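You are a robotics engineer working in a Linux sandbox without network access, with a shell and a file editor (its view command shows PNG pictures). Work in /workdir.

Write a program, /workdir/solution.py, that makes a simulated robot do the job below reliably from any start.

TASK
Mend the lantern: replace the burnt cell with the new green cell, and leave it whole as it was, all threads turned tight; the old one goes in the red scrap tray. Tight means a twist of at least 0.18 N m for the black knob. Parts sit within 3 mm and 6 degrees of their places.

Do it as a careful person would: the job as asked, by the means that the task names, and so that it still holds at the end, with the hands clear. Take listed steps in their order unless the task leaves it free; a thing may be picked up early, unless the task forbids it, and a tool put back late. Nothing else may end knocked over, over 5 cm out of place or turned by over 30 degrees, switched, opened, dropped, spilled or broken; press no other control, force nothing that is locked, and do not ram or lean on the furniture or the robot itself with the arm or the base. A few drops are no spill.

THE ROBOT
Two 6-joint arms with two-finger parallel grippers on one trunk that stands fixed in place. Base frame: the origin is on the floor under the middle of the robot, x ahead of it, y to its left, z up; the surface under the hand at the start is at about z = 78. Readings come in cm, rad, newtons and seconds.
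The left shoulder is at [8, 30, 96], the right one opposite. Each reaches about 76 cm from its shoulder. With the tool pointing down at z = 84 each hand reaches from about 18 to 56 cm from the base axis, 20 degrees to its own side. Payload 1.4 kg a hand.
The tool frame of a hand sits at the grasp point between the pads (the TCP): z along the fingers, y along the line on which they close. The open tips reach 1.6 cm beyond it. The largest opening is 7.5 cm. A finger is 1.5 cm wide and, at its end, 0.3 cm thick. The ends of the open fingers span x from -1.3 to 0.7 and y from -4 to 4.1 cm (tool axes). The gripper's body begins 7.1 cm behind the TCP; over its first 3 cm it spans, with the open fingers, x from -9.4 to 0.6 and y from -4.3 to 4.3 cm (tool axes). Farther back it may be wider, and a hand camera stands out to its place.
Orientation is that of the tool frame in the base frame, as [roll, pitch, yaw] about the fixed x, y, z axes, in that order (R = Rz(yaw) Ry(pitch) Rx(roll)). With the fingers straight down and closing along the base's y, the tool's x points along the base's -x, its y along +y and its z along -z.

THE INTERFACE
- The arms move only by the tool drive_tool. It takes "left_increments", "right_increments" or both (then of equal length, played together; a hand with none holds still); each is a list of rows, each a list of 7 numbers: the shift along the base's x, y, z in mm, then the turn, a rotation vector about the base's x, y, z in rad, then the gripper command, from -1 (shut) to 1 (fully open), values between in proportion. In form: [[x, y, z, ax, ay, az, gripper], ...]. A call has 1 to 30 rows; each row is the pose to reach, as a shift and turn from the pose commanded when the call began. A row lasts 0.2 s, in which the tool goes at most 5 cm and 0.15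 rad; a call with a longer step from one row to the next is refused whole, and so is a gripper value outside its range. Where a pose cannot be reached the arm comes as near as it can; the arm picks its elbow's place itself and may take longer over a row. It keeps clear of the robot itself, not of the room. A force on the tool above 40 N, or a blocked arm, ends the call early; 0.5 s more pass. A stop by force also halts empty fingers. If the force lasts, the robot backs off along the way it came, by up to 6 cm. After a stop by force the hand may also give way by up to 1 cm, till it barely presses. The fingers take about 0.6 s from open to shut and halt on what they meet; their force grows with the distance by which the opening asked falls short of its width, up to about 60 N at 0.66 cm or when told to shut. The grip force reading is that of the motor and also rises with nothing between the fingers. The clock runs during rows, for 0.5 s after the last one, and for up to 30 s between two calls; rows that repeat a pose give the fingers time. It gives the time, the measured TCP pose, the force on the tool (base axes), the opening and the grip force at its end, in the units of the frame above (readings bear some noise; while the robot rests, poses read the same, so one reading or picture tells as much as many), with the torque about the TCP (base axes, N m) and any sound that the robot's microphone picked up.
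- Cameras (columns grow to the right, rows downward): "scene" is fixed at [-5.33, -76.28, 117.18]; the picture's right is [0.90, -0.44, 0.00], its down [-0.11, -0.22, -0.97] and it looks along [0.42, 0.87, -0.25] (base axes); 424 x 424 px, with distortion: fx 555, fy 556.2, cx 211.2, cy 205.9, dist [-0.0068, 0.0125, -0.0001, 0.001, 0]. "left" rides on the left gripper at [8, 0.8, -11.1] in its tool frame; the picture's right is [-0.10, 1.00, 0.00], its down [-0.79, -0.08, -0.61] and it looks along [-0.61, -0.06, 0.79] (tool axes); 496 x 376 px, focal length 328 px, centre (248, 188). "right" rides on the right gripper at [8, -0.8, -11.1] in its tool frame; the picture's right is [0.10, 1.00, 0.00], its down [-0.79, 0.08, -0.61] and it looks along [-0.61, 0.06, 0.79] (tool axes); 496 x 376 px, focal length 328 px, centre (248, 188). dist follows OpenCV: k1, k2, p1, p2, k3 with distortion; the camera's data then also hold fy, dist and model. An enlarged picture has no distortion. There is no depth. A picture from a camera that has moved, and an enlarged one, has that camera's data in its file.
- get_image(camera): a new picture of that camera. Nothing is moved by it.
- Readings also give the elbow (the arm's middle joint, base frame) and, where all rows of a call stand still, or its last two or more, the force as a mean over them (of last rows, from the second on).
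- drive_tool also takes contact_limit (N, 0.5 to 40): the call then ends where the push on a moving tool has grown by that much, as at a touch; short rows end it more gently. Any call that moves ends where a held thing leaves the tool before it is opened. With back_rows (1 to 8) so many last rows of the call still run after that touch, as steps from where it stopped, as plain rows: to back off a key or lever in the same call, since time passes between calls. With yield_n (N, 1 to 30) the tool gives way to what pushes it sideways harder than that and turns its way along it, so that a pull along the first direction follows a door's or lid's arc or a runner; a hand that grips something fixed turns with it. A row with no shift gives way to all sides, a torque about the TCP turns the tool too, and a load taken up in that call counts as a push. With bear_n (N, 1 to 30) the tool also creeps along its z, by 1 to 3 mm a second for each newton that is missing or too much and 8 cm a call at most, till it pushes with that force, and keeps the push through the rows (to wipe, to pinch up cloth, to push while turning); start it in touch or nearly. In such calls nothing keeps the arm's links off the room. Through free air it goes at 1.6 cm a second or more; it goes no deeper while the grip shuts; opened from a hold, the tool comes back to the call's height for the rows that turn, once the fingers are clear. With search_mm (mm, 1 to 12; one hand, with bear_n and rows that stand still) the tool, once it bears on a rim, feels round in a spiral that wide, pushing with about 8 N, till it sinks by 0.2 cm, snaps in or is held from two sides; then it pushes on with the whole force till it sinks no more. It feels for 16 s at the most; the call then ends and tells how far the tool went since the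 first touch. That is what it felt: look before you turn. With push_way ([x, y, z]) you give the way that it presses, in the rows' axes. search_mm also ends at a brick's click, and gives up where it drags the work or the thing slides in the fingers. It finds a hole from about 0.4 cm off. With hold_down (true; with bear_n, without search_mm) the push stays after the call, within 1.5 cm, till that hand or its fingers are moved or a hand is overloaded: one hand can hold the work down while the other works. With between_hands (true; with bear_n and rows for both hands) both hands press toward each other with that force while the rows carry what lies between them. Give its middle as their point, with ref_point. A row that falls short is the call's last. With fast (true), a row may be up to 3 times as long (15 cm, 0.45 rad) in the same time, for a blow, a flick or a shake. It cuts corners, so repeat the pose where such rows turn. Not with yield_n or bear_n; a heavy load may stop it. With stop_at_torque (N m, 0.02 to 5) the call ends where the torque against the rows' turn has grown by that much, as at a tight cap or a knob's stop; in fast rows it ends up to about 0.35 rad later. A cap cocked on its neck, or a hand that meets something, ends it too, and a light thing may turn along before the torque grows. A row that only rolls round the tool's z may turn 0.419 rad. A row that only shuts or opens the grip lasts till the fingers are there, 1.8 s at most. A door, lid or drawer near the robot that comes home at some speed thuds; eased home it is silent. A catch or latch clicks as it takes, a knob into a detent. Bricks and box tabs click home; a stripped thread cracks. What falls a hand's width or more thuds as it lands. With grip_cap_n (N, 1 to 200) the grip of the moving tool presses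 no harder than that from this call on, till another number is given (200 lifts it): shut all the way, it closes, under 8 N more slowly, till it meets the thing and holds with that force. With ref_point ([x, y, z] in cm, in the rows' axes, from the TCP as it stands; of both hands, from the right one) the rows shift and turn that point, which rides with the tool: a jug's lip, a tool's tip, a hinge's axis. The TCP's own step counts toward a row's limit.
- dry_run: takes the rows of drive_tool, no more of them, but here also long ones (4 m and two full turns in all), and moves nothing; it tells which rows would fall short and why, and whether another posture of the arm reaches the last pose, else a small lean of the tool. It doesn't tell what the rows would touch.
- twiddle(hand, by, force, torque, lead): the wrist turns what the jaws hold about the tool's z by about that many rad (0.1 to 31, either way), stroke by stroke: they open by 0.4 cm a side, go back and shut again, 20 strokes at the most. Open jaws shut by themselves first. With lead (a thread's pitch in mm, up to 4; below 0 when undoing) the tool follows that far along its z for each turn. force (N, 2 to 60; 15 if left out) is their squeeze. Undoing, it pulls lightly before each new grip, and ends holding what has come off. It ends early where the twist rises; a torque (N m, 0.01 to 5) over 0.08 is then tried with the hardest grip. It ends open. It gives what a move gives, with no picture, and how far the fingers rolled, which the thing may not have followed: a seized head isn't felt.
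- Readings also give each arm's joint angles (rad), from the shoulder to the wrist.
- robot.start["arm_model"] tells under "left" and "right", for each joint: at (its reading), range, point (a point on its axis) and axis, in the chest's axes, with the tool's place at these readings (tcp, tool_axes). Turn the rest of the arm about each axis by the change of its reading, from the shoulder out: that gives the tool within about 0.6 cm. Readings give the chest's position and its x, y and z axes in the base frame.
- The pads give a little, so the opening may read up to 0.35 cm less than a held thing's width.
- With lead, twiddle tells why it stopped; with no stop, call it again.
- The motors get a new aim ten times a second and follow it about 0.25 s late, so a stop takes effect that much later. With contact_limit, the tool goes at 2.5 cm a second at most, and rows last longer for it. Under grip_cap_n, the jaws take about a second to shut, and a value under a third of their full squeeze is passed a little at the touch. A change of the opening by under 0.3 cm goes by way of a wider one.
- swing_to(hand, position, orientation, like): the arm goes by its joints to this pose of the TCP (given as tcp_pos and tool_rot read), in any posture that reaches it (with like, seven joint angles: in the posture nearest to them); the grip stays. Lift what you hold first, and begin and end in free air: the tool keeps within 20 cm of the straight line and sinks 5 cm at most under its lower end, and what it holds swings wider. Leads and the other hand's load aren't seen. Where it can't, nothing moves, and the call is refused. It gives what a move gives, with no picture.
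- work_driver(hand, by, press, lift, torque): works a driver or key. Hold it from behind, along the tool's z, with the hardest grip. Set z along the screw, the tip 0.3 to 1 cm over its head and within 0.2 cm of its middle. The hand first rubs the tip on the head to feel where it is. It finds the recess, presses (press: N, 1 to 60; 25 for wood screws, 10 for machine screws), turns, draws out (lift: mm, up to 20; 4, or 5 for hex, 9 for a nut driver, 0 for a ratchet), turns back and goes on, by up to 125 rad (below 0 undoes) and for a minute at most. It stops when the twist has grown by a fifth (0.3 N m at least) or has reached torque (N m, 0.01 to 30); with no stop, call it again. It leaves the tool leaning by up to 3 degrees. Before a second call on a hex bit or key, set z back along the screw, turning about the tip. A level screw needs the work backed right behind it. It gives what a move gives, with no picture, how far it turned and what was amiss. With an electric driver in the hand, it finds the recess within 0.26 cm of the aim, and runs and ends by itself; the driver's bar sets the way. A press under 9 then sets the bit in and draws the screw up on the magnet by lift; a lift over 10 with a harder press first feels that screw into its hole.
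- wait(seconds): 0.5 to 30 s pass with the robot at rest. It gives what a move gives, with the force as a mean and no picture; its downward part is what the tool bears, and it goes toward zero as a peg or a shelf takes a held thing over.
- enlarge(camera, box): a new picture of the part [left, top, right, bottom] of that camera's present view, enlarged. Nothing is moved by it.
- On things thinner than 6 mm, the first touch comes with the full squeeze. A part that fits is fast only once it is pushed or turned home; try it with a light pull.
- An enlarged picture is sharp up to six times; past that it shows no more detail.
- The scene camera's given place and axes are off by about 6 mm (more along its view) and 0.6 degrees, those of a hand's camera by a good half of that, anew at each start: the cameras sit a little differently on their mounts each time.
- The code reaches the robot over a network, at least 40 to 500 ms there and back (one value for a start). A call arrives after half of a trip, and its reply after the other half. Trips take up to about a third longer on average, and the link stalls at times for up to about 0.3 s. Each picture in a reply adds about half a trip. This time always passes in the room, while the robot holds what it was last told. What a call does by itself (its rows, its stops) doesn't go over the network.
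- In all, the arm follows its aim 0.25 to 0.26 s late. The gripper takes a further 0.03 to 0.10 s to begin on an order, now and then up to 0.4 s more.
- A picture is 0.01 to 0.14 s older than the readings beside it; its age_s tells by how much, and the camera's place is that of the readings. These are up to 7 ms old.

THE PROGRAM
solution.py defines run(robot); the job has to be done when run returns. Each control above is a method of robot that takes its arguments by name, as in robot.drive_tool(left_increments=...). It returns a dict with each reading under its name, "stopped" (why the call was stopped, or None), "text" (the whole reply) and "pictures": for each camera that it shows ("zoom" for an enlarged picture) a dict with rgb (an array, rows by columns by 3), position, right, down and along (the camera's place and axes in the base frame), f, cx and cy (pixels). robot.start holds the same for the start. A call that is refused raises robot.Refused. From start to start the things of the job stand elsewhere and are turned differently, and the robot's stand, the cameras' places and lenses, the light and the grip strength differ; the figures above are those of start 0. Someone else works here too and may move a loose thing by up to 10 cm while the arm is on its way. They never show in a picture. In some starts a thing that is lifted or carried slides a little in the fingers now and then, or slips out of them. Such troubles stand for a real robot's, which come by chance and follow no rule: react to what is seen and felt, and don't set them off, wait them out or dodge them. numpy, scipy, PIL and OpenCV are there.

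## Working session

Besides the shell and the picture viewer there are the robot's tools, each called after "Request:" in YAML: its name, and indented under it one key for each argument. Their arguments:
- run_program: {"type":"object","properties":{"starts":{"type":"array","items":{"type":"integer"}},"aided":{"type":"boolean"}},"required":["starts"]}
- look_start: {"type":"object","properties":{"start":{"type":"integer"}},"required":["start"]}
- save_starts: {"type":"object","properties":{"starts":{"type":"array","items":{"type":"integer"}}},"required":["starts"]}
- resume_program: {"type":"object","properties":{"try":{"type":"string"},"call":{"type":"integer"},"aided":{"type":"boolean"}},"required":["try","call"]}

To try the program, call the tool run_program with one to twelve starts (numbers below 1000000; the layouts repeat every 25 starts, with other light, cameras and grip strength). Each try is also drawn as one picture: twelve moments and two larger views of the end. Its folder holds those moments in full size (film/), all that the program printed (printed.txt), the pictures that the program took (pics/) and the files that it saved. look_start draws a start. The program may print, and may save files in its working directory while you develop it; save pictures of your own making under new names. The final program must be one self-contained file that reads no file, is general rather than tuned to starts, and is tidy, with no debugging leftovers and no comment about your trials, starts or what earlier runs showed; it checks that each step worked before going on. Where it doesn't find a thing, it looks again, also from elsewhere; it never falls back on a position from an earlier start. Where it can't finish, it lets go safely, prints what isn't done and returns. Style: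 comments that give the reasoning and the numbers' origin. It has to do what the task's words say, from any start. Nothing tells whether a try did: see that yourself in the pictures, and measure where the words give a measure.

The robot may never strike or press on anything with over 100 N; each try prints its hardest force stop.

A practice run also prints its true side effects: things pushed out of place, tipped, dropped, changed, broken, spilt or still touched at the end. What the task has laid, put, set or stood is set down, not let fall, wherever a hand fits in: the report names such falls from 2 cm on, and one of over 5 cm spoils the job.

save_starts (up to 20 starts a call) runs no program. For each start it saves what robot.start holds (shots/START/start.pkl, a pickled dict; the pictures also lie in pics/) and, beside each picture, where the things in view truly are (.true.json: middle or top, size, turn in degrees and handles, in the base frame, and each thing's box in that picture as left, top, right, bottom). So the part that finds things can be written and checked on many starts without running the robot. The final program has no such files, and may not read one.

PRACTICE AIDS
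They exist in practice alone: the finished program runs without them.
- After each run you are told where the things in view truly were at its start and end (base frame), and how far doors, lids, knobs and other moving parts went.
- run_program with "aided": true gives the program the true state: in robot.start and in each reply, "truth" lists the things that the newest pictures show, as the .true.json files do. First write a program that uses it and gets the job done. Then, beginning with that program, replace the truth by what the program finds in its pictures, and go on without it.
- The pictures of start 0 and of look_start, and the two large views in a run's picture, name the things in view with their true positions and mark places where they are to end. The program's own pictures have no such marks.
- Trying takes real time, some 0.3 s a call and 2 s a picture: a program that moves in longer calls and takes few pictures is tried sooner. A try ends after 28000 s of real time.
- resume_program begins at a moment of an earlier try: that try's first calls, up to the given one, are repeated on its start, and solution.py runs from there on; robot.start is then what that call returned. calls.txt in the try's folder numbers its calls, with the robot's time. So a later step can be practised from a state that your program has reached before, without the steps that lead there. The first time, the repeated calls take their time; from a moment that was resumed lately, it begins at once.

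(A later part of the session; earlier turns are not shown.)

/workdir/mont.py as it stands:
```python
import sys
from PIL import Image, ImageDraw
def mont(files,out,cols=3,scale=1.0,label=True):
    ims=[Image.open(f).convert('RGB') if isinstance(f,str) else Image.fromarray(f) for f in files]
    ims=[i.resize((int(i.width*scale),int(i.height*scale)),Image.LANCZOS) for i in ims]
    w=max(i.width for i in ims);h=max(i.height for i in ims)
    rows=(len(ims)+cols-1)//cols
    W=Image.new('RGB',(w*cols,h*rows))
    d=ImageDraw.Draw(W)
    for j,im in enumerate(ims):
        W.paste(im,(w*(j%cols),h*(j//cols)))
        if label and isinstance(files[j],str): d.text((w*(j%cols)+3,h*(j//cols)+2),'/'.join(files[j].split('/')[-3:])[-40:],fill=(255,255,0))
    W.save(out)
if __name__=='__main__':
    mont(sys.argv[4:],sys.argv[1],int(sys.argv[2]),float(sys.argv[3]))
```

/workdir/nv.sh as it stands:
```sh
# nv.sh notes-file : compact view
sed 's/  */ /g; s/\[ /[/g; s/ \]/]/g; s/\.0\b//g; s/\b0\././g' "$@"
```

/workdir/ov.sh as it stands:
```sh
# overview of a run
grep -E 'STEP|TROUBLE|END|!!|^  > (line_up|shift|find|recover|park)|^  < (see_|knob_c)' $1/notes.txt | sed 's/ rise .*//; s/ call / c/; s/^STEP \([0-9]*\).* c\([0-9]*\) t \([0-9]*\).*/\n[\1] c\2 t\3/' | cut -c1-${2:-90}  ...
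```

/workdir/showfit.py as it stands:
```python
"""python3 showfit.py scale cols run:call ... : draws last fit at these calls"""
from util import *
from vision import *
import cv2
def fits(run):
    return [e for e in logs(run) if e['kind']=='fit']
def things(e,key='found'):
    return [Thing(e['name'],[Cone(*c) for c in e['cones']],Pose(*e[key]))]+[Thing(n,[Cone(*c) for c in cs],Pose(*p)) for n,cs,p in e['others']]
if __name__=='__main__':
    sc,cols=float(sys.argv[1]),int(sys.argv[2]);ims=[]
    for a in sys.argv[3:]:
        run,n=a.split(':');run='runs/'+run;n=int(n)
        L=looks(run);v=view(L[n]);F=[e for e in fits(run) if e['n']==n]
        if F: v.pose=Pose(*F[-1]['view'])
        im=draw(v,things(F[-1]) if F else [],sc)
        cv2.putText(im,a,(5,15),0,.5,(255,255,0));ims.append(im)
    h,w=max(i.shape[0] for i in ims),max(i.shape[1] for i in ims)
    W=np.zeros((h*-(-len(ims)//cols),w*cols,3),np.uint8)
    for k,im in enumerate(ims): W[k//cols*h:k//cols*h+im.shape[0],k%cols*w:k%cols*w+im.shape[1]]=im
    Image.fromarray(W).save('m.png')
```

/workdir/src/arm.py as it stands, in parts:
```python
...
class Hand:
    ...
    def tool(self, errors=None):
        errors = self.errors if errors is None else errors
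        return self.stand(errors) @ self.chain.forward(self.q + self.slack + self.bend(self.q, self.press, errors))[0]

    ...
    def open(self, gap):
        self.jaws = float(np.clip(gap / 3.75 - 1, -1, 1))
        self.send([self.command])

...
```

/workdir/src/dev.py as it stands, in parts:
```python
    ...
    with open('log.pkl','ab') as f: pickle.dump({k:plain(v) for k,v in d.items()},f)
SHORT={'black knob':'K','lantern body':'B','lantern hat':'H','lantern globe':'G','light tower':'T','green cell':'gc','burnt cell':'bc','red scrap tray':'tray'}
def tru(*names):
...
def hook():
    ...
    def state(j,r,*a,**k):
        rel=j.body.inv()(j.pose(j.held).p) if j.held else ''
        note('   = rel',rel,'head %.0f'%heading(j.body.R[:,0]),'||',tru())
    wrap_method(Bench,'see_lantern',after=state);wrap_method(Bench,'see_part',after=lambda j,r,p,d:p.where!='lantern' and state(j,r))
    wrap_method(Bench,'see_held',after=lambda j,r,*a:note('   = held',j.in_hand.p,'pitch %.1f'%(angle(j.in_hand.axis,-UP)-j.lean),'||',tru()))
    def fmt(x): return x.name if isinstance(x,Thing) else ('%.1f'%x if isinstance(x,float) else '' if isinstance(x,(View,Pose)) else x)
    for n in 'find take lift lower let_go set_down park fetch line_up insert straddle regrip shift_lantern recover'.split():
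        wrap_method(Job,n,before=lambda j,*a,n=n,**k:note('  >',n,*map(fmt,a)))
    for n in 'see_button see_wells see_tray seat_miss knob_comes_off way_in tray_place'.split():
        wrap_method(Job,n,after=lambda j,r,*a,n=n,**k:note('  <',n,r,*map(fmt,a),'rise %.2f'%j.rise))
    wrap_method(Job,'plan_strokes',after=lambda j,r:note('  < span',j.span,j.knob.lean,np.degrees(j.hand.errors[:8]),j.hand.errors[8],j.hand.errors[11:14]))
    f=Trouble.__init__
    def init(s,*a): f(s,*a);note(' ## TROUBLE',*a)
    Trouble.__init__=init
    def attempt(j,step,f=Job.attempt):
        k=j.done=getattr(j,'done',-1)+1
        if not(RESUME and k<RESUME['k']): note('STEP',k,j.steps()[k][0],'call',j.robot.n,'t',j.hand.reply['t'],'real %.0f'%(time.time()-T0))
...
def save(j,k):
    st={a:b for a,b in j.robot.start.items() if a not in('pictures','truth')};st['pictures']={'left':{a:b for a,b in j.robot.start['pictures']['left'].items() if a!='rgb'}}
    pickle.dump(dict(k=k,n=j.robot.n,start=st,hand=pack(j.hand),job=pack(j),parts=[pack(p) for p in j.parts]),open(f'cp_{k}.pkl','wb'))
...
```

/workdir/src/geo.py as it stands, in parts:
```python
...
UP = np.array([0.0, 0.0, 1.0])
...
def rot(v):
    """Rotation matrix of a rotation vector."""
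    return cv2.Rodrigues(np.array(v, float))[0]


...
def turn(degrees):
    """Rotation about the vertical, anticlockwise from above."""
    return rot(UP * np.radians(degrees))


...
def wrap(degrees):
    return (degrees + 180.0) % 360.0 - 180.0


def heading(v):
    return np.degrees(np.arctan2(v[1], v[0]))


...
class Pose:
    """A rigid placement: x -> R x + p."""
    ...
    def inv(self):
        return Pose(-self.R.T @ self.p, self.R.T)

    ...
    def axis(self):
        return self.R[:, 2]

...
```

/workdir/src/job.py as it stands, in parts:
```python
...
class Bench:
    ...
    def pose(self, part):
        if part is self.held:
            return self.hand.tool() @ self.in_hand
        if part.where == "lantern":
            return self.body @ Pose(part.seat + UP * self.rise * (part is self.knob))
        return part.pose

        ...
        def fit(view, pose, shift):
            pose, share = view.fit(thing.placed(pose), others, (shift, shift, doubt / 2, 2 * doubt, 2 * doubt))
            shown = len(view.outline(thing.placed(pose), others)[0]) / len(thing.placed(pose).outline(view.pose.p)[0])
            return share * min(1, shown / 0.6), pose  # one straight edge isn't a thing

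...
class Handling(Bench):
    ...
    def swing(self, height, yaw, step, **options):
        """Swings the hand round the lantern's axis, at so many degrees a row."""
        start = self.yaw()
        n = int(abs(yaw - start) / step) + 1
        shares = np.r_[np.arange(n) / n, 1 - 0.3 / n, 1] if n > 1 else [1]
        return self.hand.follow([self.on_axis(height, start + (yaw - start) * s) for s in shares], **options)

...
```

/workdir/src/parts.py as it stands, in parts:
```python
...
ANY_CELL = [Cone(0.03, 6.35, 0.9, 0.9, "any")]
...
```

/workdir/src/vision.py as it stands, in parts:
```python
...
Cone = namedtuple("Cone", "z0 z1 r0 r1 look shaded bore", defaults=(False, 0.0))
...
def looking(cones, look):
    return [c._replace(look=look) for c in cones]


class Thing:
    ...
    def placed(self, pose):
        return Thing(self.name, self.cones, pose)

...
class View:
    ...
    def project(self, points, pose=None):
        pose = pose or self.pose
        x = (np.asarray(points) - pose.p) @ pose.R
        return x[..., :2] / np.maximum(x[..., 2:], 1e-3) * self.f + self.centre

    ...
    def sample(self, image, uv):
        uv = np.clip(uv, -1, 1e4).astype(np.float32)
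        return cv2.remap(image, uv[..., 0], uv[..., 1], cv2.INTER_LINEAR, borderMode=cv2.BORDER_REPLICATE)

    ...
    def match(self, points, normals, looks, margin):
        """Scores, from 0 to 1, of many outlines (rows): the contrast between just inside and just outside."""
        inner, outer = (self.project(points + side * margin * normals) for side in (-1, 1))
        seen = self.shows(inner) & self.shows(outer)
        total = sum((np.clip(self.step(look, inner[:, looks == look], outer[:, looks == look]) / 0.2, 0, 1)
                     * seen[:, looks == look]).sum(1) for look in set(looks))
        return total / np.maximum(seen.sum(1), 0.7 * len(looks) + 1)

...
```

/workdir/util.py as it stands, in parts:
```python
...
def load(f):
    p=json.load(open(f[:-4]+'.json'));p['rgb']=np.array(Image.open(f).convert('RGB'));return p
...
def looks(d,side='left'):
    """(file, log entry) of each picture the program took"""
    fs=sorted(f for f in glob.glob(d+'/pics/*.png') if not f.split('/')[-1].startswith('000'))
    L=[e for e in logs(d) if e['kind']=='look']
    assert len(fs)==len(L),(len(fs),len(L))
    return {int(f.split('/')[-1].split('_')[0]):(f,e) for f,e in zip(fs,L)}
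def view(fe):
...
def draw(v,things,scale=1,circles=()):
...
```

View /workdir/m.png

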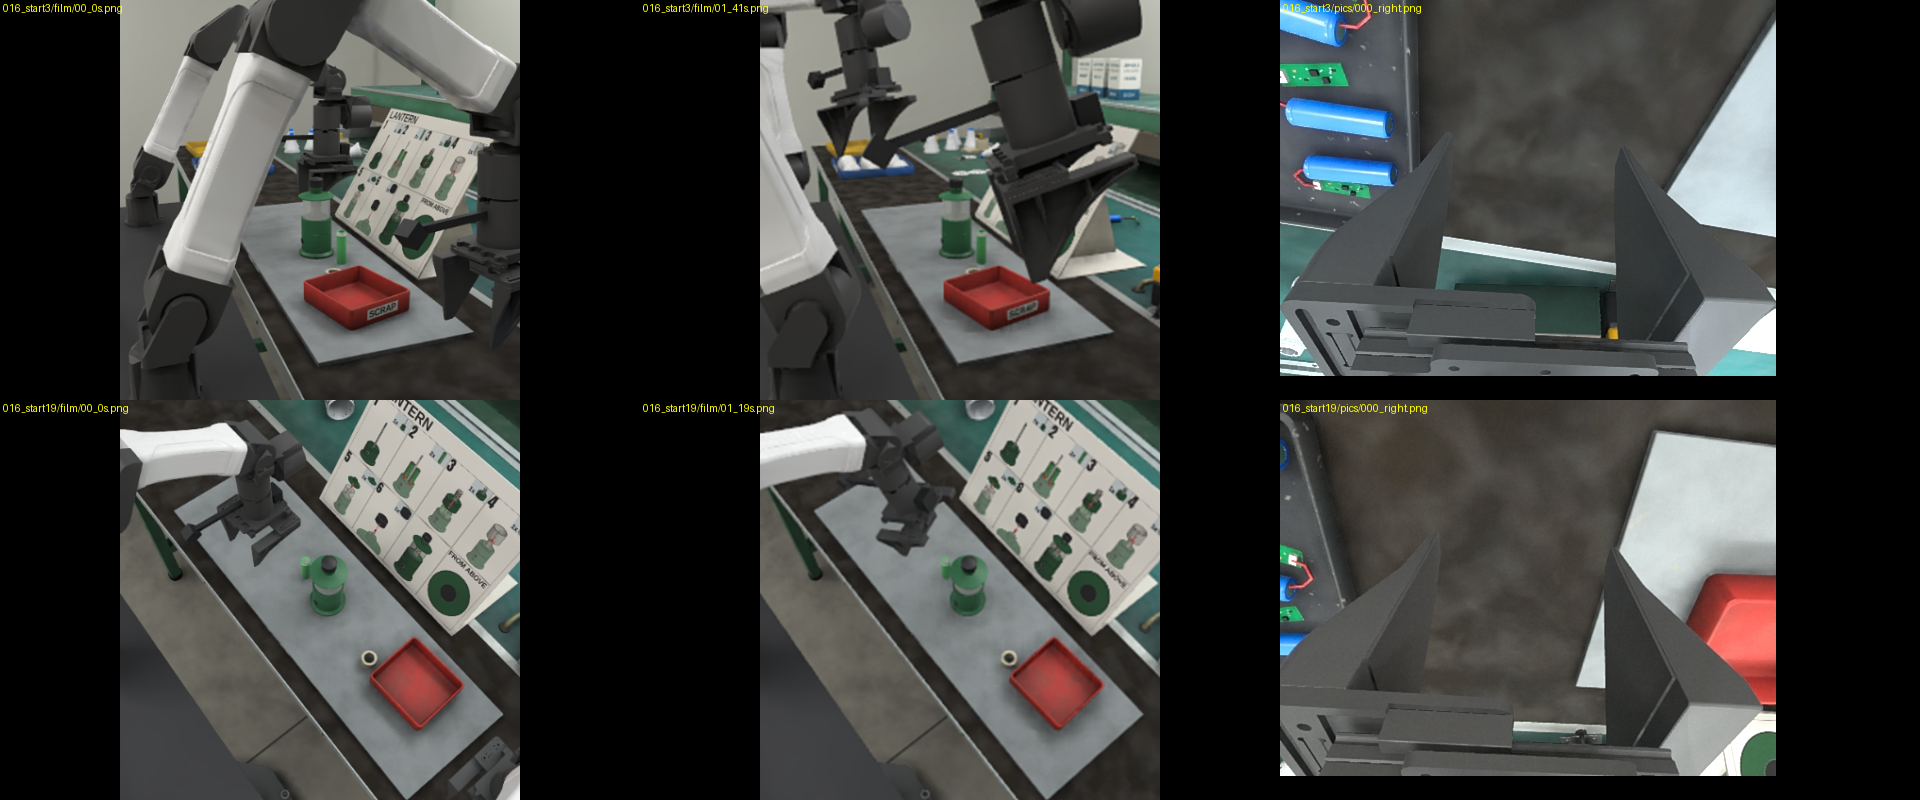

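```bash
cd /workdir; sed -i "s/return {int(f.split('\/')\[-1\].split('_')\[0\]):(f,e) for f,e in zip(fs,L)}/return {e['n']:(f,e) for f,e in zip(fs,L)}/; s/    fs=sorted(f for f in glob.glob(d+'\/pics\/\*.png') if not f.split('\/')\[-1\].startswith('000'))/    fs=sorted((f for f in glob.glob(d+'\/pics\/*.png') if not f.split('\/')[-1].startswith('000')),key=lambda f:int(f.split('\/')[-1].split('_')[0]))/" util.py; python3 showfit.py 1 3 016_start1:233 016_start1:251 016_start1:253 016_start1:267 016_start3:245 016_start10:263
```

```text
(no output)
```

View /workdir/m.png

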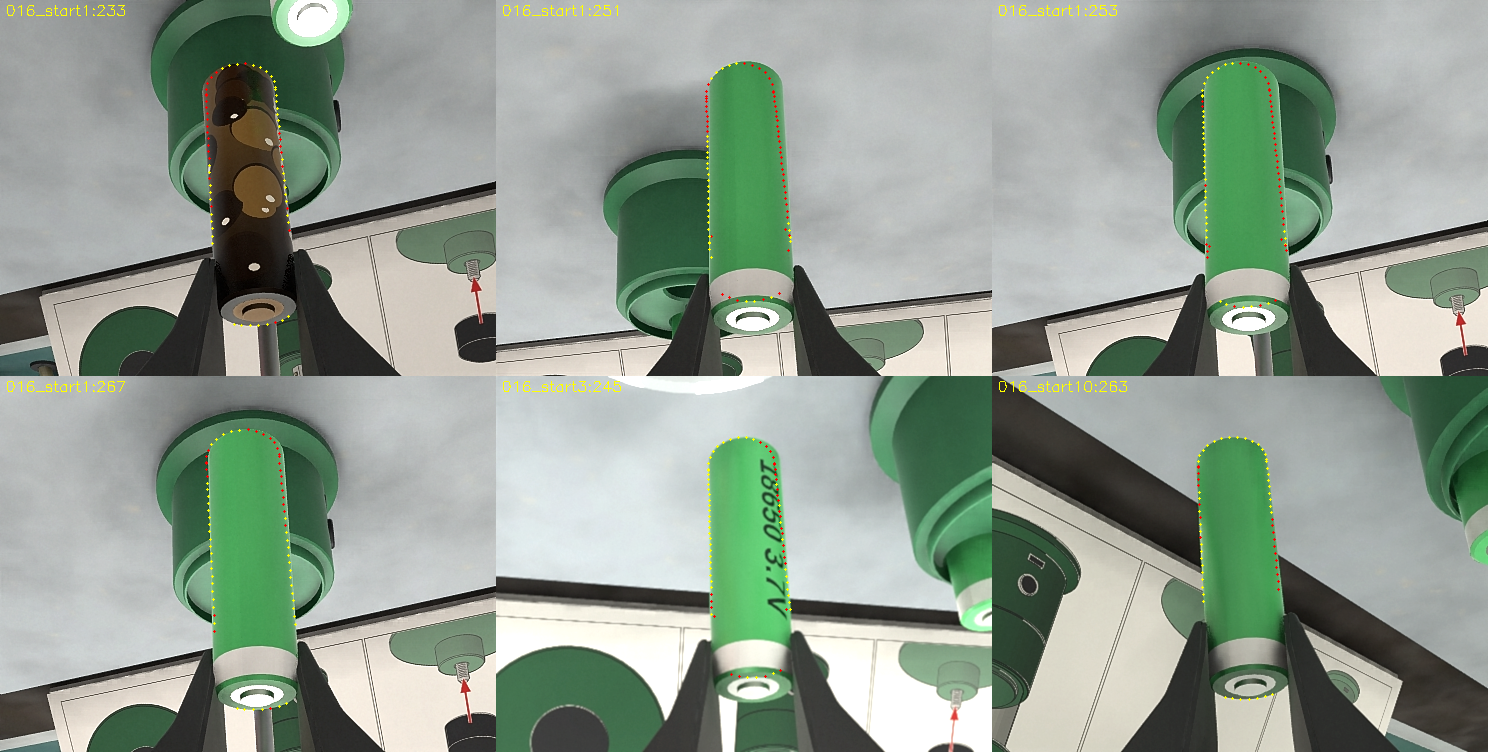

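```bash
cd /workdir; cat > t13.py <<'E'
from showfit import *
from parts import *
CELL=[Cone(0.03, 5.5, 0.9, 0.9, "green",True), Cone(5.5, 6.1, 0.9, 0.9, "any",True), Cone(6.1, 6.35, 0.9, 0.9, "green",True)]
ims=[]
for run,n in (('016_start1',251),('016_start3',245),('016_start10',263),('016_start1',233)):
    run='runs/'+run;L=looks(run);v=view(L[n]);e=[e for e in fits(run) if e['n']==n][0];v.pose=Pose(*e['view'])
    t=Thing('c',CELL if 'new' in e['name'] else ANY_CELL,Pose(*e['prior']))
    p,s=v.fit(t,[],(0.2,0.1,0.2,1.5,2),e['aside']);print(n,s,p.p-t.pose.p,p(UP*6)-t.pose(UP*6),np.degrees(p.axis[:2]))
    im=draw(v,[t.placed(p)],4,[(p,.55,6.35),(p,.33,6.5)]);u=(v.project(p(UP*6))*4).astype(int)
    ims.append(im[u[1]-230:u[1]+170,u[0]-230:u[0]+230])
Image.fromarray(np.hstack(ims)).save('m.png')
E
python3 t13.py
```

```text
251 0.7763157894736842 [-0.34  0.23  0.33] [-0.04  0.    0.32] [ 2.45 -2.15]
245 0.8533333333333334 [-0.29  0.05  0.33] [-0.05 -0.04  0.32] [ 3.01 -1.19]
263 0.7391304347826086 [-0.13 -0.18  0.24] [-0.08 -0.01  0.24] [1.11 1.71]
233 0.7910447761194029 [-0.02 -0.14 -0.  ] [ 0.   -0.01 -0.  ] [-0.04  1.26]
```

View /workdir/m.png

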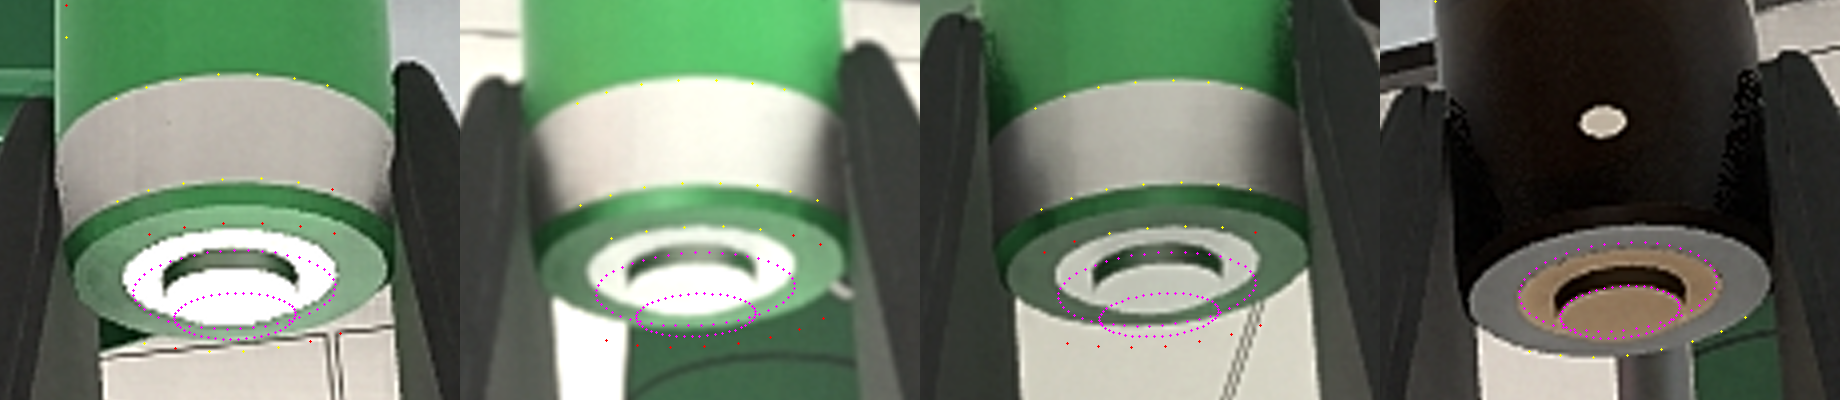

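```bash
cd /workdir; cat > t13.py <<'E'
from showfit import *
from parts import *
TOP=[Cone(6.35,6.36,.58,.58,"green",True),Cone(6.36,6.48,.37,.37,"green",True)]
CELL=[Cone(0.03, 5.62, 0.9, 0.9, "green",True), Cone(5.62, 6.21, 0.9, 0.9, "green",True), Cone(6.21, 6.35, 0.9, 0.88, "green",True)]+TOP
ims=[]
for run in ('016_start1','016_start3','016_start10'):
    run='runs/'+run;L=looks(run);done=set();first=None
    for e in fits(run):
        if e['aside'] is None or 'cell' not in e['name'] or e['n'] in done: continue
        n=e['n'];done.add(n);v=view(L[n]);v.pose=Pose(*e['view'])
        if first is None or first[0]!=e['name']: first=e['name'],v.tool.inv()@Pose(*e['prior'])
        t=Thing('c',CELL if 'new' in e['name'] else ANY_CELL+looking(TOP,'any'),v.tool@first[1])
        tr=[x for x in L[n][1]['truth'] if x['name']==('green cell' if 'new' in e['name'] else 'burnt cell') and x['centre'][2]>83]
        out=[]
        for sp in (0.2,0.1,0.2,2,2),(0.7,0.1,0.7,8,2):
            p,s=v.fit(t,[],sp,e['aside']);h=v.tool.inv()@p;a=np.cross(e['aside'],UP)
            out.append('%.2f foot %s top %s tilt %s'%(s,h.p,h(UP*6),np.degrees([p.axis@a,p.axis@e['aside']]).round(1)))
            if sp[0]==0.2: im=draw(v,[t.placed(p)],3);u=(v.project(p(UP*6))*3).astype(int);ims.append(im[u[1]-180:u[1]+120,u[0]-170:u[0]+170])
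        print(run[-3:],n,e['name'][:4],tr[0].get('tilt',0) if tr else '',' || '.join(out))
        if len(done)>9: break
Image.fromarray(np.hstack(ims[0:20:4])).save('m.png')
E
python3 t13.py | sh nv.sh
```

```text
rt1 233 burn 1 .76 foot [2.86 -.14 6.19] top [-.2 -. 1.04] tilt [.3 1.3] || .79 foot [2.86 -.15 6.08] top [.04 .02 .79] tilt [-2.4 1.6]
rt1 237 burn 0 .70 foot [2.94 -.01 6.27] top [-.08 .06 1.09] tilt [. .7] || .71 foot [2.94 -.01 6.32] top [-.14 .06 1.17] tilt [.6 .7]
rt1 251 new 2 .74 foot [3.36 .22 5.88] top [.15 -.01 .81] tilt [1.5 -2.2] || .99 foot [3.4 .21 5.59] top [.46 -.02 .36] tilt [-1.6 -2.2]
rt1 253 new 2 .72 foot [3.36 .18 5.84] top [.14 -.01 .78] tilt [2.4 -1.8] || .66 foot [3.23 .13 6.18] top [.65 .03 .77] tilt [-4.5 -1.]
rt1 265 new 2 .66 foot [3.61 .13 5.66] top [.18 -.02 .74] tilt [3.1 -1.4] || .63 foot [3.49 .12 5.94] top [.73 .01 .62] tilt [-4.4 -1.1]
rt1 267 new 3 .70 foot [3.71 .1 5.64] top [.26 -.03 .73] tilt [4.1 -1.2] || .64 foot [3.74 .11 5.58] top [.29 -.03 .68] tilt [4.1 -1.3]
rt3 227 burn 0 .78 foot [3.03 -.1 6.21] top [-.09 -.03 1.08] tilt [.8 .7] || .72 foot [3.03 -.1 6.1] top [.17 -. .83] tilt [-2.1 .9]
rt3 231 burn 0 .68 foot [3. -.04 6.2] top [-.06 .01 1.04] tilt [.2 .5] || .68 foot [2.84 -.08 6.57] top [.36 .02 1.1] tilt [-6. .9]
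rt3 245 new 2 .90 foot [2.94 .14 6.09] top [-.15 -.03 .95] tilt [1.3 -1.6] || .94 foot [2.96 .15 5.89] top [.13 -.01 .6] tilt [-1.5 -1.5]
rt3 247 new 10 .75 foot [3.01 .1 6.15] top [-.09 -.01 1.01] tilt [10.7 -1.1] || .77 foot [3.02 .1 6.18] top [-.18 -.01 1.11] tilt [11.7 -1.1]
rt3 261 new 10 .68 foot [3.03 .07 6.14] top [-.11 .04 1.02] tilt [11.1 -.3] || .72 foot [3.04 .07 6.2] top [-.24 .03 1.18] tilt [12.7 -.3]
rt3 263 new 9 .71 foot [3.06 .06 6.16] top [-.07 .03 1.04] tilt [9.7 -.3] || .68 foot [3.11 .07 6.26] top [-.44 .01 1.42] tilt [14.4 -.6]
rt3 275 new 10 .70 foot [3.07 -.02 6.13] top [-.1 -. 1.03] tilt [10.7 .2] || .69 foot [3.09 -.02 6.16] top [-.17 -. 1.12] tilt [11.7 .1]
rt3 277 new 9 .73 foot [3.06 -.04 6.13] top [-.09 -.03 1.03] tilt [10.1 .2] || .70 foot [3.09 -.04 6.09] top [-.07 -.03 .99] tilt [10.2 .1]
rt3 292 new 12 .74 foot [3.09 -.06 6.11] top [-.09 -.02 1.03] tilt [12.2 .4] || .75 foot [3.13 -.05 6.13] top [-.19 -.02 1.14] tilt [13.7 .3]
rt3 294 new 11 .78 foot [3.09 -.03 6.09] top [-.08 .01 1.] tilt [11.8 .4] || .76 foot [3.13 -.03 6.11] top [-.16 .01 1.09] tilt [13.1 .3]
t10 245 burn 0 .76 foot [3.02 -.04 6.21] top [-.06 .01 1.06] tilt [.5 .5] || .79 foot [3.02 -.04 6.28] top [-.13 .01 1.17] tilt [1.2 .5]
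t10 249 burn 1 .77 foot [3.01 -.07 6.27] top [.08 -.03 1.03] tilt [-.8 .4] || .86 foot [3.01 -.07 6.13] top [.39 .01 .73] tilt [-4.1 .7]
t10 263 new 0 .68 foot [2.64 -.01 5.87] top [-.43 .06 .72] tilt [1.3 .7] || .89 foot [2.69 -.01 5.58] top [-.06 .08 .25] tilt [-2.4 .8]
t10 266 new 0 .71 foot [2.64 .02 5.87] top [-.44 .06 .72] tilt [1.3 .4] || .87 foot [2.69 . 5.51] top [.02 .08 .14] tilt [-3.1 .7]
t10 268 new 1 .68 foot [2.72 -.03 5.88] top [-.37 -. .74] tilt [2. .2] || .68 foot [2.72 -.03 5.89] top [-.38 -. .75] tilt [2.2 .3]
```

View /workdir/m.png

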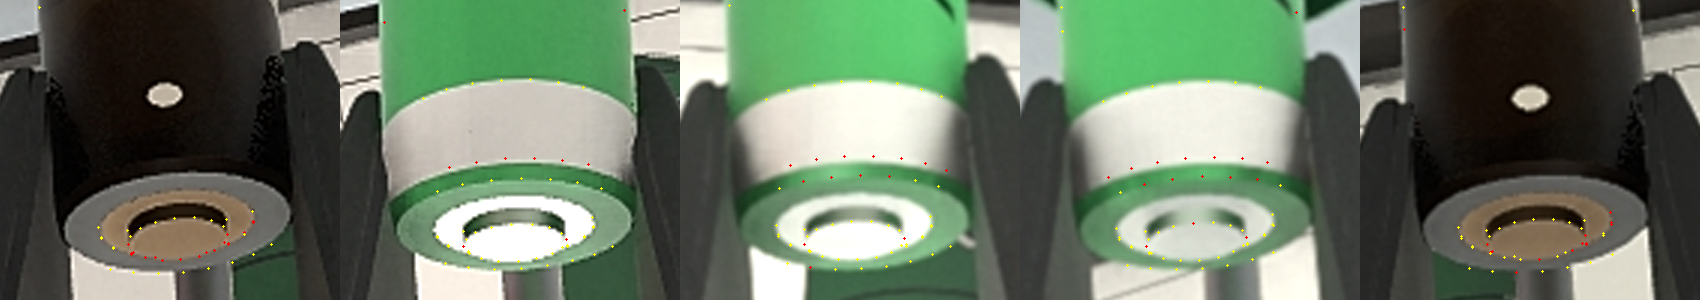

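```bash
cd /workdir; sed -i 's/^CELL=.*/R=float(sys.argv[1]);CELL=[Cone(0.03, 5.63, R, R, "green",True), Cone(5.63, 6.25, R, R, "green",True), Cone(6.25, 6.37, R, R-.03, "green",True)]+TOP;ANY_CELL=[Cone(.03,6.37,R,R,"any")]/' t13.py; for r in 0.915 0.925; do python3 t13.py $r | sh nv.sh | grep -vE 'rt3 (26|27|29)'; echo; done
```

```text
rt1 233 burn 1 .78 foot [2.83 -.13 6.25] top [-.11 .01 1.02] tilt [-1.1 1.3] || .81 foot [2.83 -.15 6.35] top [-.34 -.02 1.25] tilt [1.4 1.2]
rt1 237 burn 0 .71 foot [2.88 -.01 6.34] top [-.14 .06 1.16] tilt [-. .6] || .74 foot [2.89 -.01 6.44] top [-.23 .05 1.31] tilt [1.2 .6]
rt1 251 new 2 .74 foot [3.35 .21 5.88] top [.17 -.01 .8] tilt [1.1 -2.1] || .96 foot [3.36 .21 5.81] top [.22 -.02 .7] tilt [.7 -2.1]
rt1 253 new 2 .70 foot [3.34 .17 5.88] top [.14 -.01 .8] tilt [2.1 -1.8] || .72 foot [3.37 .17 5.8] top [.19 -.02 .71] tilt [1.8 -1.8]
rt1 265 new 2 .79 foot [3.59 .12 5.7] top [.16 -.02 .78] tilt [3.2 -1.3] || .81 foot [3.61 .12 5.66] top [.19 -.02 .73] tilt [3. -1.3]
rt1 267 new 3 .75 foot [3.68 .09 5.69] top [.23 -.03 .78] tilt [4.1 -1.1] || .77 foot [3.72 .1 5.61] top [.28 -.03 .7] tilt [4. -1.2]
rt3 227 burn 0 .72 foot [2.98 -.1 6.29] top [.01 -.02 1.08] tilt [-.8 .8] || .83 foot [2.99 -.1 6.37] top [-.24 -.04 1.32] tilt [2.1 .6]
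rt3 231 burn 0 .79 foot [2.98 -.03 6.2] top [-.06 .02 1.03] tilt [-. .5] || .79 foot [2.93 -.04 6.29] top [.21 .03 .94] tilt [-3.5 .6]
rt3 245 new 2 .93 foot [2.92 .15 6.13] top [-.18 -.03 .99] tilt [1.4 -1.7] || .93 foot [2.93 .15 6.11] top [-.16 -.03 .96] tilt [1.3 -1.6]
rt3 247 new 10 .66 foot [3. .12 6.18] top [-.12 -.02 1.06] tilt [10.9 -1.4] || .66 foot [3. .12 6.17] top [-.12 -.02 1.05] tilt [10.9 -1.4]
t10 245 burn 0 .81 foot [3. -.02 6.24] top [.07 .02 1.01] tilt [-1.1 .3] || .78 foot [2.98 -.05 6.38] top [-.22 . 1.31] tilt [1.9 .5]
t10 249 burn 1 .79 foot [3.03 -.05 6.16] top [.01 -.01 .98] tilt [.2 .4] || .84 foot [2.97 -.06 6.28] top [.25 . .93] tilt [-3.1 .6]
t10 263 new 0 .83 foot [2.63 -.02 5.87] top [-.43 .06 .71] tilt [1. .7] || 1.00 foot [2.63 -.02 5.77] top [-.18 .07 .47] tilt [-1.7 .9]
t10 266 new 0 .73 foot [2.62 -. 5.87] top [-.44 .06 .71] tilt [1.1 .6] || .85 foot [2.66 -.01 5.59] top [-.05 .07 .24] tilt [-2.7 .8]
t10 268 new 1 .91 foot [2.7 -.04 5.89] top [-.37 . .74] tilt [1.9 .4] || .82 foot [2.71 -.05 5.9] top [-.38 -. .75] tilt [2. .5]

rt1 233 burn 1 .75 foot [2.82 -.1 6.25] top [-.09 .01 1.01] tilt [-1.4 1.] || .84 foot [2.82 -.13 6.4] top [-.38 -.02 1.32] tilt [1.9 1.]
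rt1 237 burn 0 .63 foot [2.88 -. 6.34] top [-.13 .07 1.15] tilt [-.1 .7] || .71 foot [2.83 -.02 6.54] top [-.31 .04 1.43] tilt [1.3 .6]
rt1 251 new 2 .97 foot [3.34 .2 5.9] top [.15 -.02 .82] tilt [1.2 -2.2] || .86 foot [3.35 .2 5.84] top [.2 -.03 .73] tilt [.7 -2.1]
rt1 253 new 2 .70 foot [3.32 .18 5.91] top [.11 -.03 .85] tilt [2.3 -1.9] || .67 foot [3.34 .18 5.85] top [.16 -.02 .77] tilt [2. -1.9]
rt1 265 new 2 .60 foot [3.43 .1 6.3] top [.39 .01 1.13] tilt [-1.4 -.9] || .88 foot [3.6 .12 5.69] top [.16 -.02 .77] tilt [3.2 -1.3]
rt1 267 new 3 .71 foot [3.67 .09 5.72] top [.21 -.04 .82] tilt [4.3 -1.3] || .73 foot [3.7 .1 5.65] top [.24 -.04 .75] tilt [4.2 -1.3]
rt3 227 burn 0 .69 foot [2.96 -.1 6.31] top [-. -.02 1.09] tilt [-.9 .7] || .79 foot [2.97 -.1 6.42] top [-.29 -.04 1.38] tilt [2.4 .6]
rt3 231 burn 0 .80 foot [2.93 -.03 6.32] top [.01 .01 1.08] tilt [-1.3 .5] || .75 foot [2.96 -.03 6.24] top [-.08 .02 1.07] tilt [. .5]
rt3 245 new 2 .96 foot [2.9 .15 6.18] top [-.23 -.03 1.06] tilt [1.7 -1.7] || .96 foot [2.9 .15 6.19] top [-.23 -.03 1.07] tilt [1.8 -1.7]
rt3 247 new 10 .61 foot [2.99 .13 6.19] top [-.13 -.02 1.07] tilt [10.9 -1.5] || .61 foot [2.99 .13 6.19] top [-.13 -.02 1.07] tilt [10.9 -1.5]
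t10 245 burn 0 .75 foot [2.98 -. 6.26] top [.07 .02 1.02] tilt [-1.4 .2] || .80 foot [2.97 -.04 6.44] top [-.27 -. 1.38] tilt [2.2 .3]
t10 249 burn 1 .80 foot [2.98 -.05 6.29] top [.06 -.01 1.04] tilt [-1. .4] || .85 foot [2.94 -.06 6.38] top [.15 -.01 1.07] tilt [-2.3 .5]
t10 263 new 0 .87 foot [2.61 -.02 5.9] top [-.45 .06 .74] tilt [1.2 .8] || .97 foot [2.6 -.02 5.86] top [-.25 .06 .57] tilt [-1.3 .8]
t10 266 new 0 .90 foot [2.61 -.01 5.89] top [-.46 .06 .73] tilt [1.1 .7] || .98 foot [2.6 -.01 5.82] top [-.23 .06 .53] tilt [-1.4 .7]
t10 268 new 1 .83 foot [2.69 -.04 5.9] top [-.38 . .75] tilt [1.9 .4] || .86 foot [2.69 -.04 5.91] top [-.39 . .77] tilt [2. .4]
```

```bash
cd /workdir; cat > t14.py <<'E'
from showfit import *
from parts import *
import re
ims=[]
for s in (0,1,3,5,10,19):
    run=f'runs/016_start{s}';L=looks(run);F=fits(run);last=None
    for l in open(run+'/notes.txt'):
        m=re.match(r'\s+fit (\d+) lantern',l)
        if m: last=int(m.group(1))
        if 'see_button' in l:
            e=[e for e in F if e['n']==last][-1];v=view(L[last]);v.pose=Pose(*e['view']);b=Pose(*e['found'])
            b=Pose(b.p,rot(swing(UP,b.axis)))
            B=[x for x in L[last][1]['truth'] if x['name']=='lantern body'][0]
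            facing=heading(v.pose.p-b.p);A=facing+np.arange(-90,91,1.0);Z=np.arange(4.4,0.8,-0.05)
            P=np.array([[turn(a)@[3.0,0,z] for a in A] for z in Z])
            im=v.sample(v.rgb,v.project(b(P)));g=v.sample(v.maps['green'],v.project(b(P)))
            im=np.vstack([im,np.repeat(np.clip(g*300,0,255)[...,None],3,2)]).astype(np.uint8)
            im=cv2.resize(im,None,fx=2,fy=1.5);cv2.putText(im,f"{s}:{last} {wrap(B['yaw']-90-facing):.0f} {l.split()[2]}",(3,12),0,.45,(255,255,0));ims.append(im)
while len(ims)%5: ims.append(ims[0]*0)
Image.fromarray(np.vstack([np.hstack(ims[k:k+5]) for k in range(0,len(ims),5)])).save('m.png')
E
python3 t14.py
```

```text
(no output)
```

View /workdir/m.png

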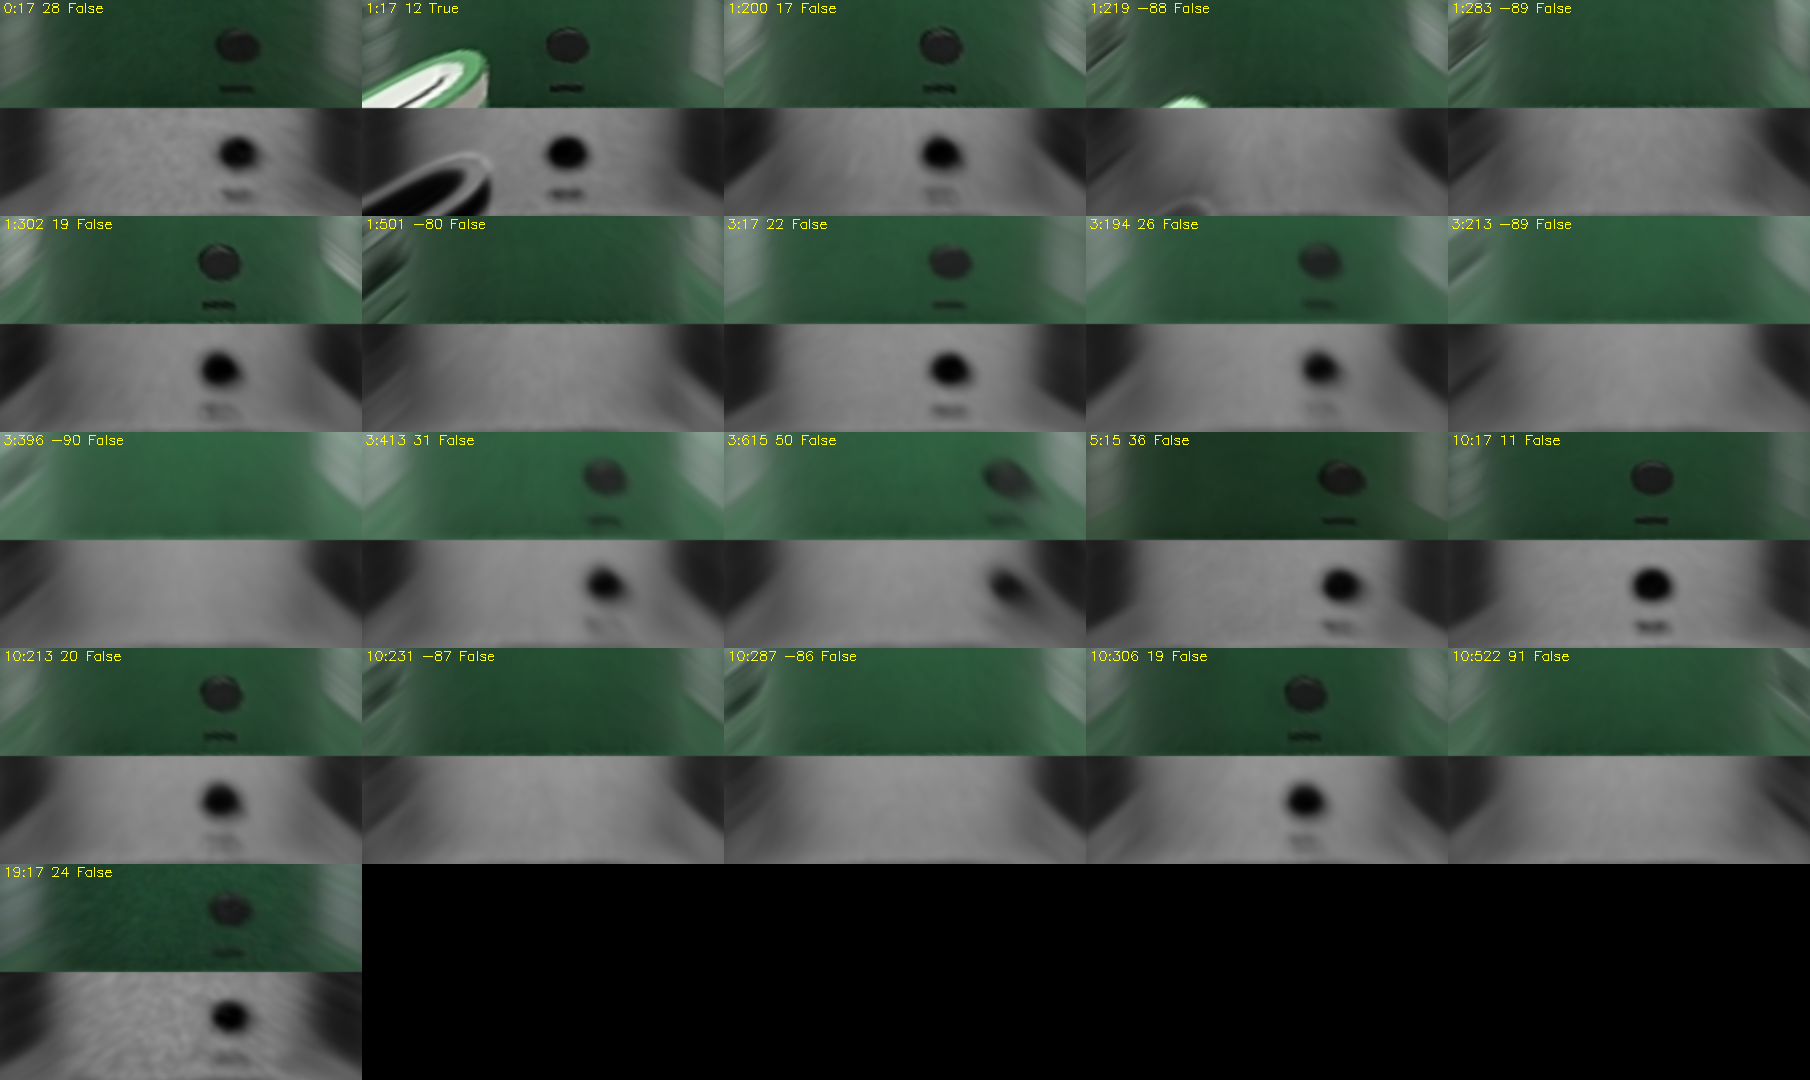

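```bash
cd /workdir; awk '/STEP 7/,/STEP 8/' runs/016_start1/notes.txt | grep -E "mv|tray_p" | sed 's/ err.*//' | sh nv.sh | tr '\n' ';' | cut -c1-900; python3 - <<'E'
from util import *
for s in 1,3,10:
    L=looks(f'runs/016_start{s}');print([n for n in L if 212<n<252])
E
python3 showfit.py 1 3 016_start1:222 016_start1:235 016_start1:237 016_start3:216 016_start3:229 016_start10:247
```

```text
 mv 221 t 507.8 tip [17.63 11.18 23.09]; < tray_place [41. -2.5 79.2] 28 rise .60; mv 224 t 513.5 tip [36.22 26.6 9.76]; mv 226 t 517 tip [39.92 25.82 6.87]; mv 228 t 519.6 tip [41.25 25.5 5.77]; mv 230 t 523.9 tip [41.41 25.41 6.47]; mv 231 t 526.9 tip [41.18 25.47 11.55]; mv 232 t 529.2 tip [37.51 26.35 11.67]; mv 234 t 533.6 tip [35.02 3.37 12.79]; < tray_place [48. -4.5 79.2] 30.2 rise .60; mv 236 t 537.3 tip [46.38 -2.97 10.28]; mv 238 t 540.3 tip [47.67 -4.33 7.29]; mv 239 t 543.3 tip [47.86 -4.49 5.87]; mv 242 t 548.6 tip [43.99 -1.27 9.66];
[217, 219, 220, 222, 225, 227, 233, 235, 237, 245, 247, 251]
[213, 214, 216, 219, 221, 227, 229, 231, 239, 241, 245, 247, 248, 250]
[213, 214, 217, 220, 229, 231, 232, 234, 237, 239, 245, 247, 249]
```

View /workdir/m.png

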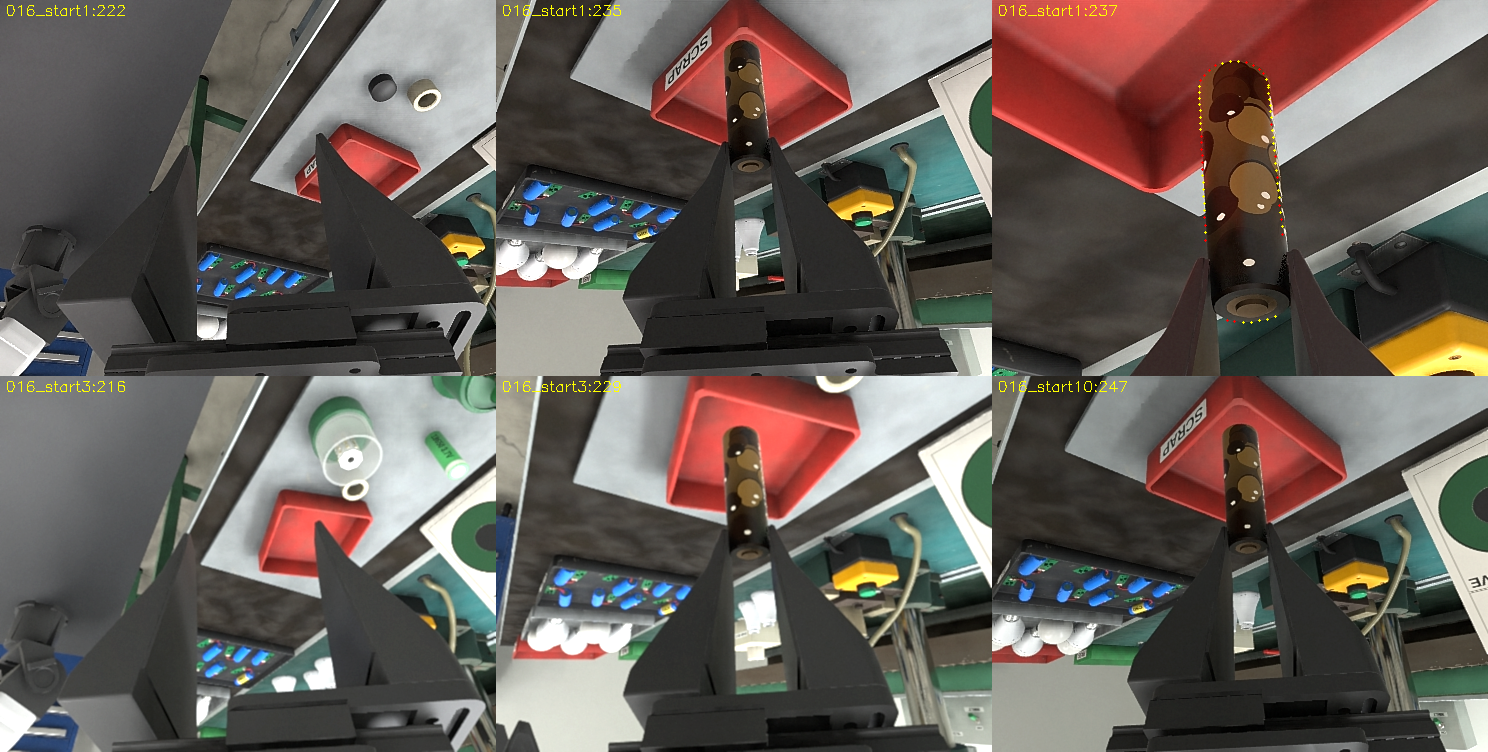

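```bash
cd /workdir; grep -o '"[a-z_]*goal[^}]*}' -r shots/0/pics/*.true.json start0/pics/*.json | head -5; python3 - <<'E'
import json
d=json.load(open('/workdir/shots/0/pics/000_scene.true.json'));print(d.keys())
for t in d['things']:
    if 'tray' in t['name'] or 'goal' in t['name'] or 'centre' not in t: print(t)
E
python3 - <<'E'
from util import *
L=looks('runs/016_start1')
for t in L[237][1]['truth']: print(t)
v=view(L[235]);m=v.maps['red']>.45
import cv2
print(cv2.connectedComponentsWithStats(cv2.morphologyEx((m&(v.covered==0)).astype(np.uint8),cv2.MORPH_OPEN,np.ones((5,5),np.uint8)))[2])
E
```

```text
dict_keys(['time_s', 'things'])
{'name': 'red scrap tray', 'top': [42.5, -13.5, 79.2], 'size': [10.8, 11.8], 'yaw': -90.0}
{'name': 'red scrap tray', 'centre': [42.5, -13.5, 80.5], 'size': [12.0, 13.0, 3.5], 'yaw': -90.0, 'tilt': 0, 'foot_top_z': [78.8, 82.3], 'box': [260, 284, 374, 350]}
{'name': 'green cell', 'centre': [36.0, 28.6, 82.0], 'size': [1.8, 1.8, 6.5], 'yaw': 102.0, 'tilt': 0, 'foot_top_z': [78.8, 85.3]}
{'name': 'light tower', 'centre': [36.7, 52.7, 82.1], 'size': [6.0, 6.0, 6.6], 'yaw': -44.0, 'tilt': 0, 'foot_top_z': [78.8, 85.4]}
{'name': 'lantern globe', 'centre': [36.7, 52.7, 83.7], 'size': [5.4, 5.4, 4.2], 'yaw': -45.0, 'tilt': 0, 'foot_top_z': [81.6, 85.8]}
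{'name': 'lantern hat', 'centre': [41.6, 43.0, 79.9], 'size': [7.0, 7.0, 2.3], 'yaw': -56.0, 'tilt': 0, 'foot_top_z': [78.8, 81.1]}
{'name': 'black knob', 'centre': [36.6, 8.5, 79.6], 'size': [2.8, 2.8, 1.7], 'yaw': -102.0, 'tilt': 0, 'foot_top_z': [78.8, 80.5]}
{'name': 'burnt cell', 'centre': [46.2, -2.9, 86.8], 'size': [1.8, 1.8, 6.5], 'yaw': 143.0, 'tilt': 0, 'foot_top_z': [83.6, 90.1]}
{'name': 'red scrap tray', 'top': [42.5, -3.5, 79.2], 'size': [10.8, 11.8], 'yaw': -90.0}
{'name': 'red scrap tray', 'centre': [42.5, -3.5, 80.5], 'size': [12.0, 13.0, 3.5], 'yaw': -90.0, 'tilt': 0, 'foot_top_z': [78.8, 82.3]}
{'name': 'battery', 'centre': [33.8, -38.0, 79.3], 'size': [1.8, 1.8, 6.5], 'yaw': -4.0, 'tilt': 90, 'foot_top_z': [78.4, 80.2]}
{'name': 'green press button', 'centre': [69.6, -9.1, 85.7], 'moves': 'slides', 'axis': [0.0, 0.0, -1.0], 'now': -0.0, 'shut_open': [0.0, 0.5]}
{'name': 'battery lead', 'centre': [35.1, -42.7, 79.0], 'moves': 'turns', 'axis': [0.17, -0.14, 0.97], 'pivot': [34.6, -42.8, 79.0], 'now': -0.0, 'shut_open': [0.0, 110.0]}
{'name': 'battery lead', 'centre': [35.6, -42.1, 78.9], 'moves': 'turns', 'axis': [0.32, 0.01, 0.95], 'pivot': [35.5, -42.5, 78.9], 'now': 0.0, 'shut_open': [0.0, 110.0]}
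{'name': 'driver board', 'centre': [35.9, -40.0, 78.6], 'moves': 'turns', 'axis': [0.28, 0.95, -0.11], 'pivot': [35.7, -41.6, 78.8], 'now': -0.0, 'shut_open': [0.0, 170.0]}
{'name': 'driver board', 'centre': [33.2, -49.8, 78.6], 'moves': 'turns', 'axis': [-0.1, -0.99, -0.11], 'pivot': [33.2, -48.1, 78.8], 'now': -0.0, 'shut_open': [0.0, 170.0]}
{'name': 'driver board', 'centre': [41.2, -38.2, 78.6], 'moves': 'turns', 'axis': [-0.32, -0.94, -0.11], 'pivot': [41.7, -36.6, 78.8], 'now': -0.0, 'shut_open': [0.0, 170.0]}
{'name': 'battery lead', 'centre': [41.9, -36.1, 78.9], 'moves': 'turns', 'axis': [-0.29, -0.01, 0.96], 'pivot': [42.0, -35.7, 78.9], 'now': 0.0, 'shut_open': [0.0, 110.0]}
[[     0      0    496    376 171371]
 [   154      0    202    141  14257]
 [   355    193     11     10     94]
 [     0    269     69     18    774]]
```

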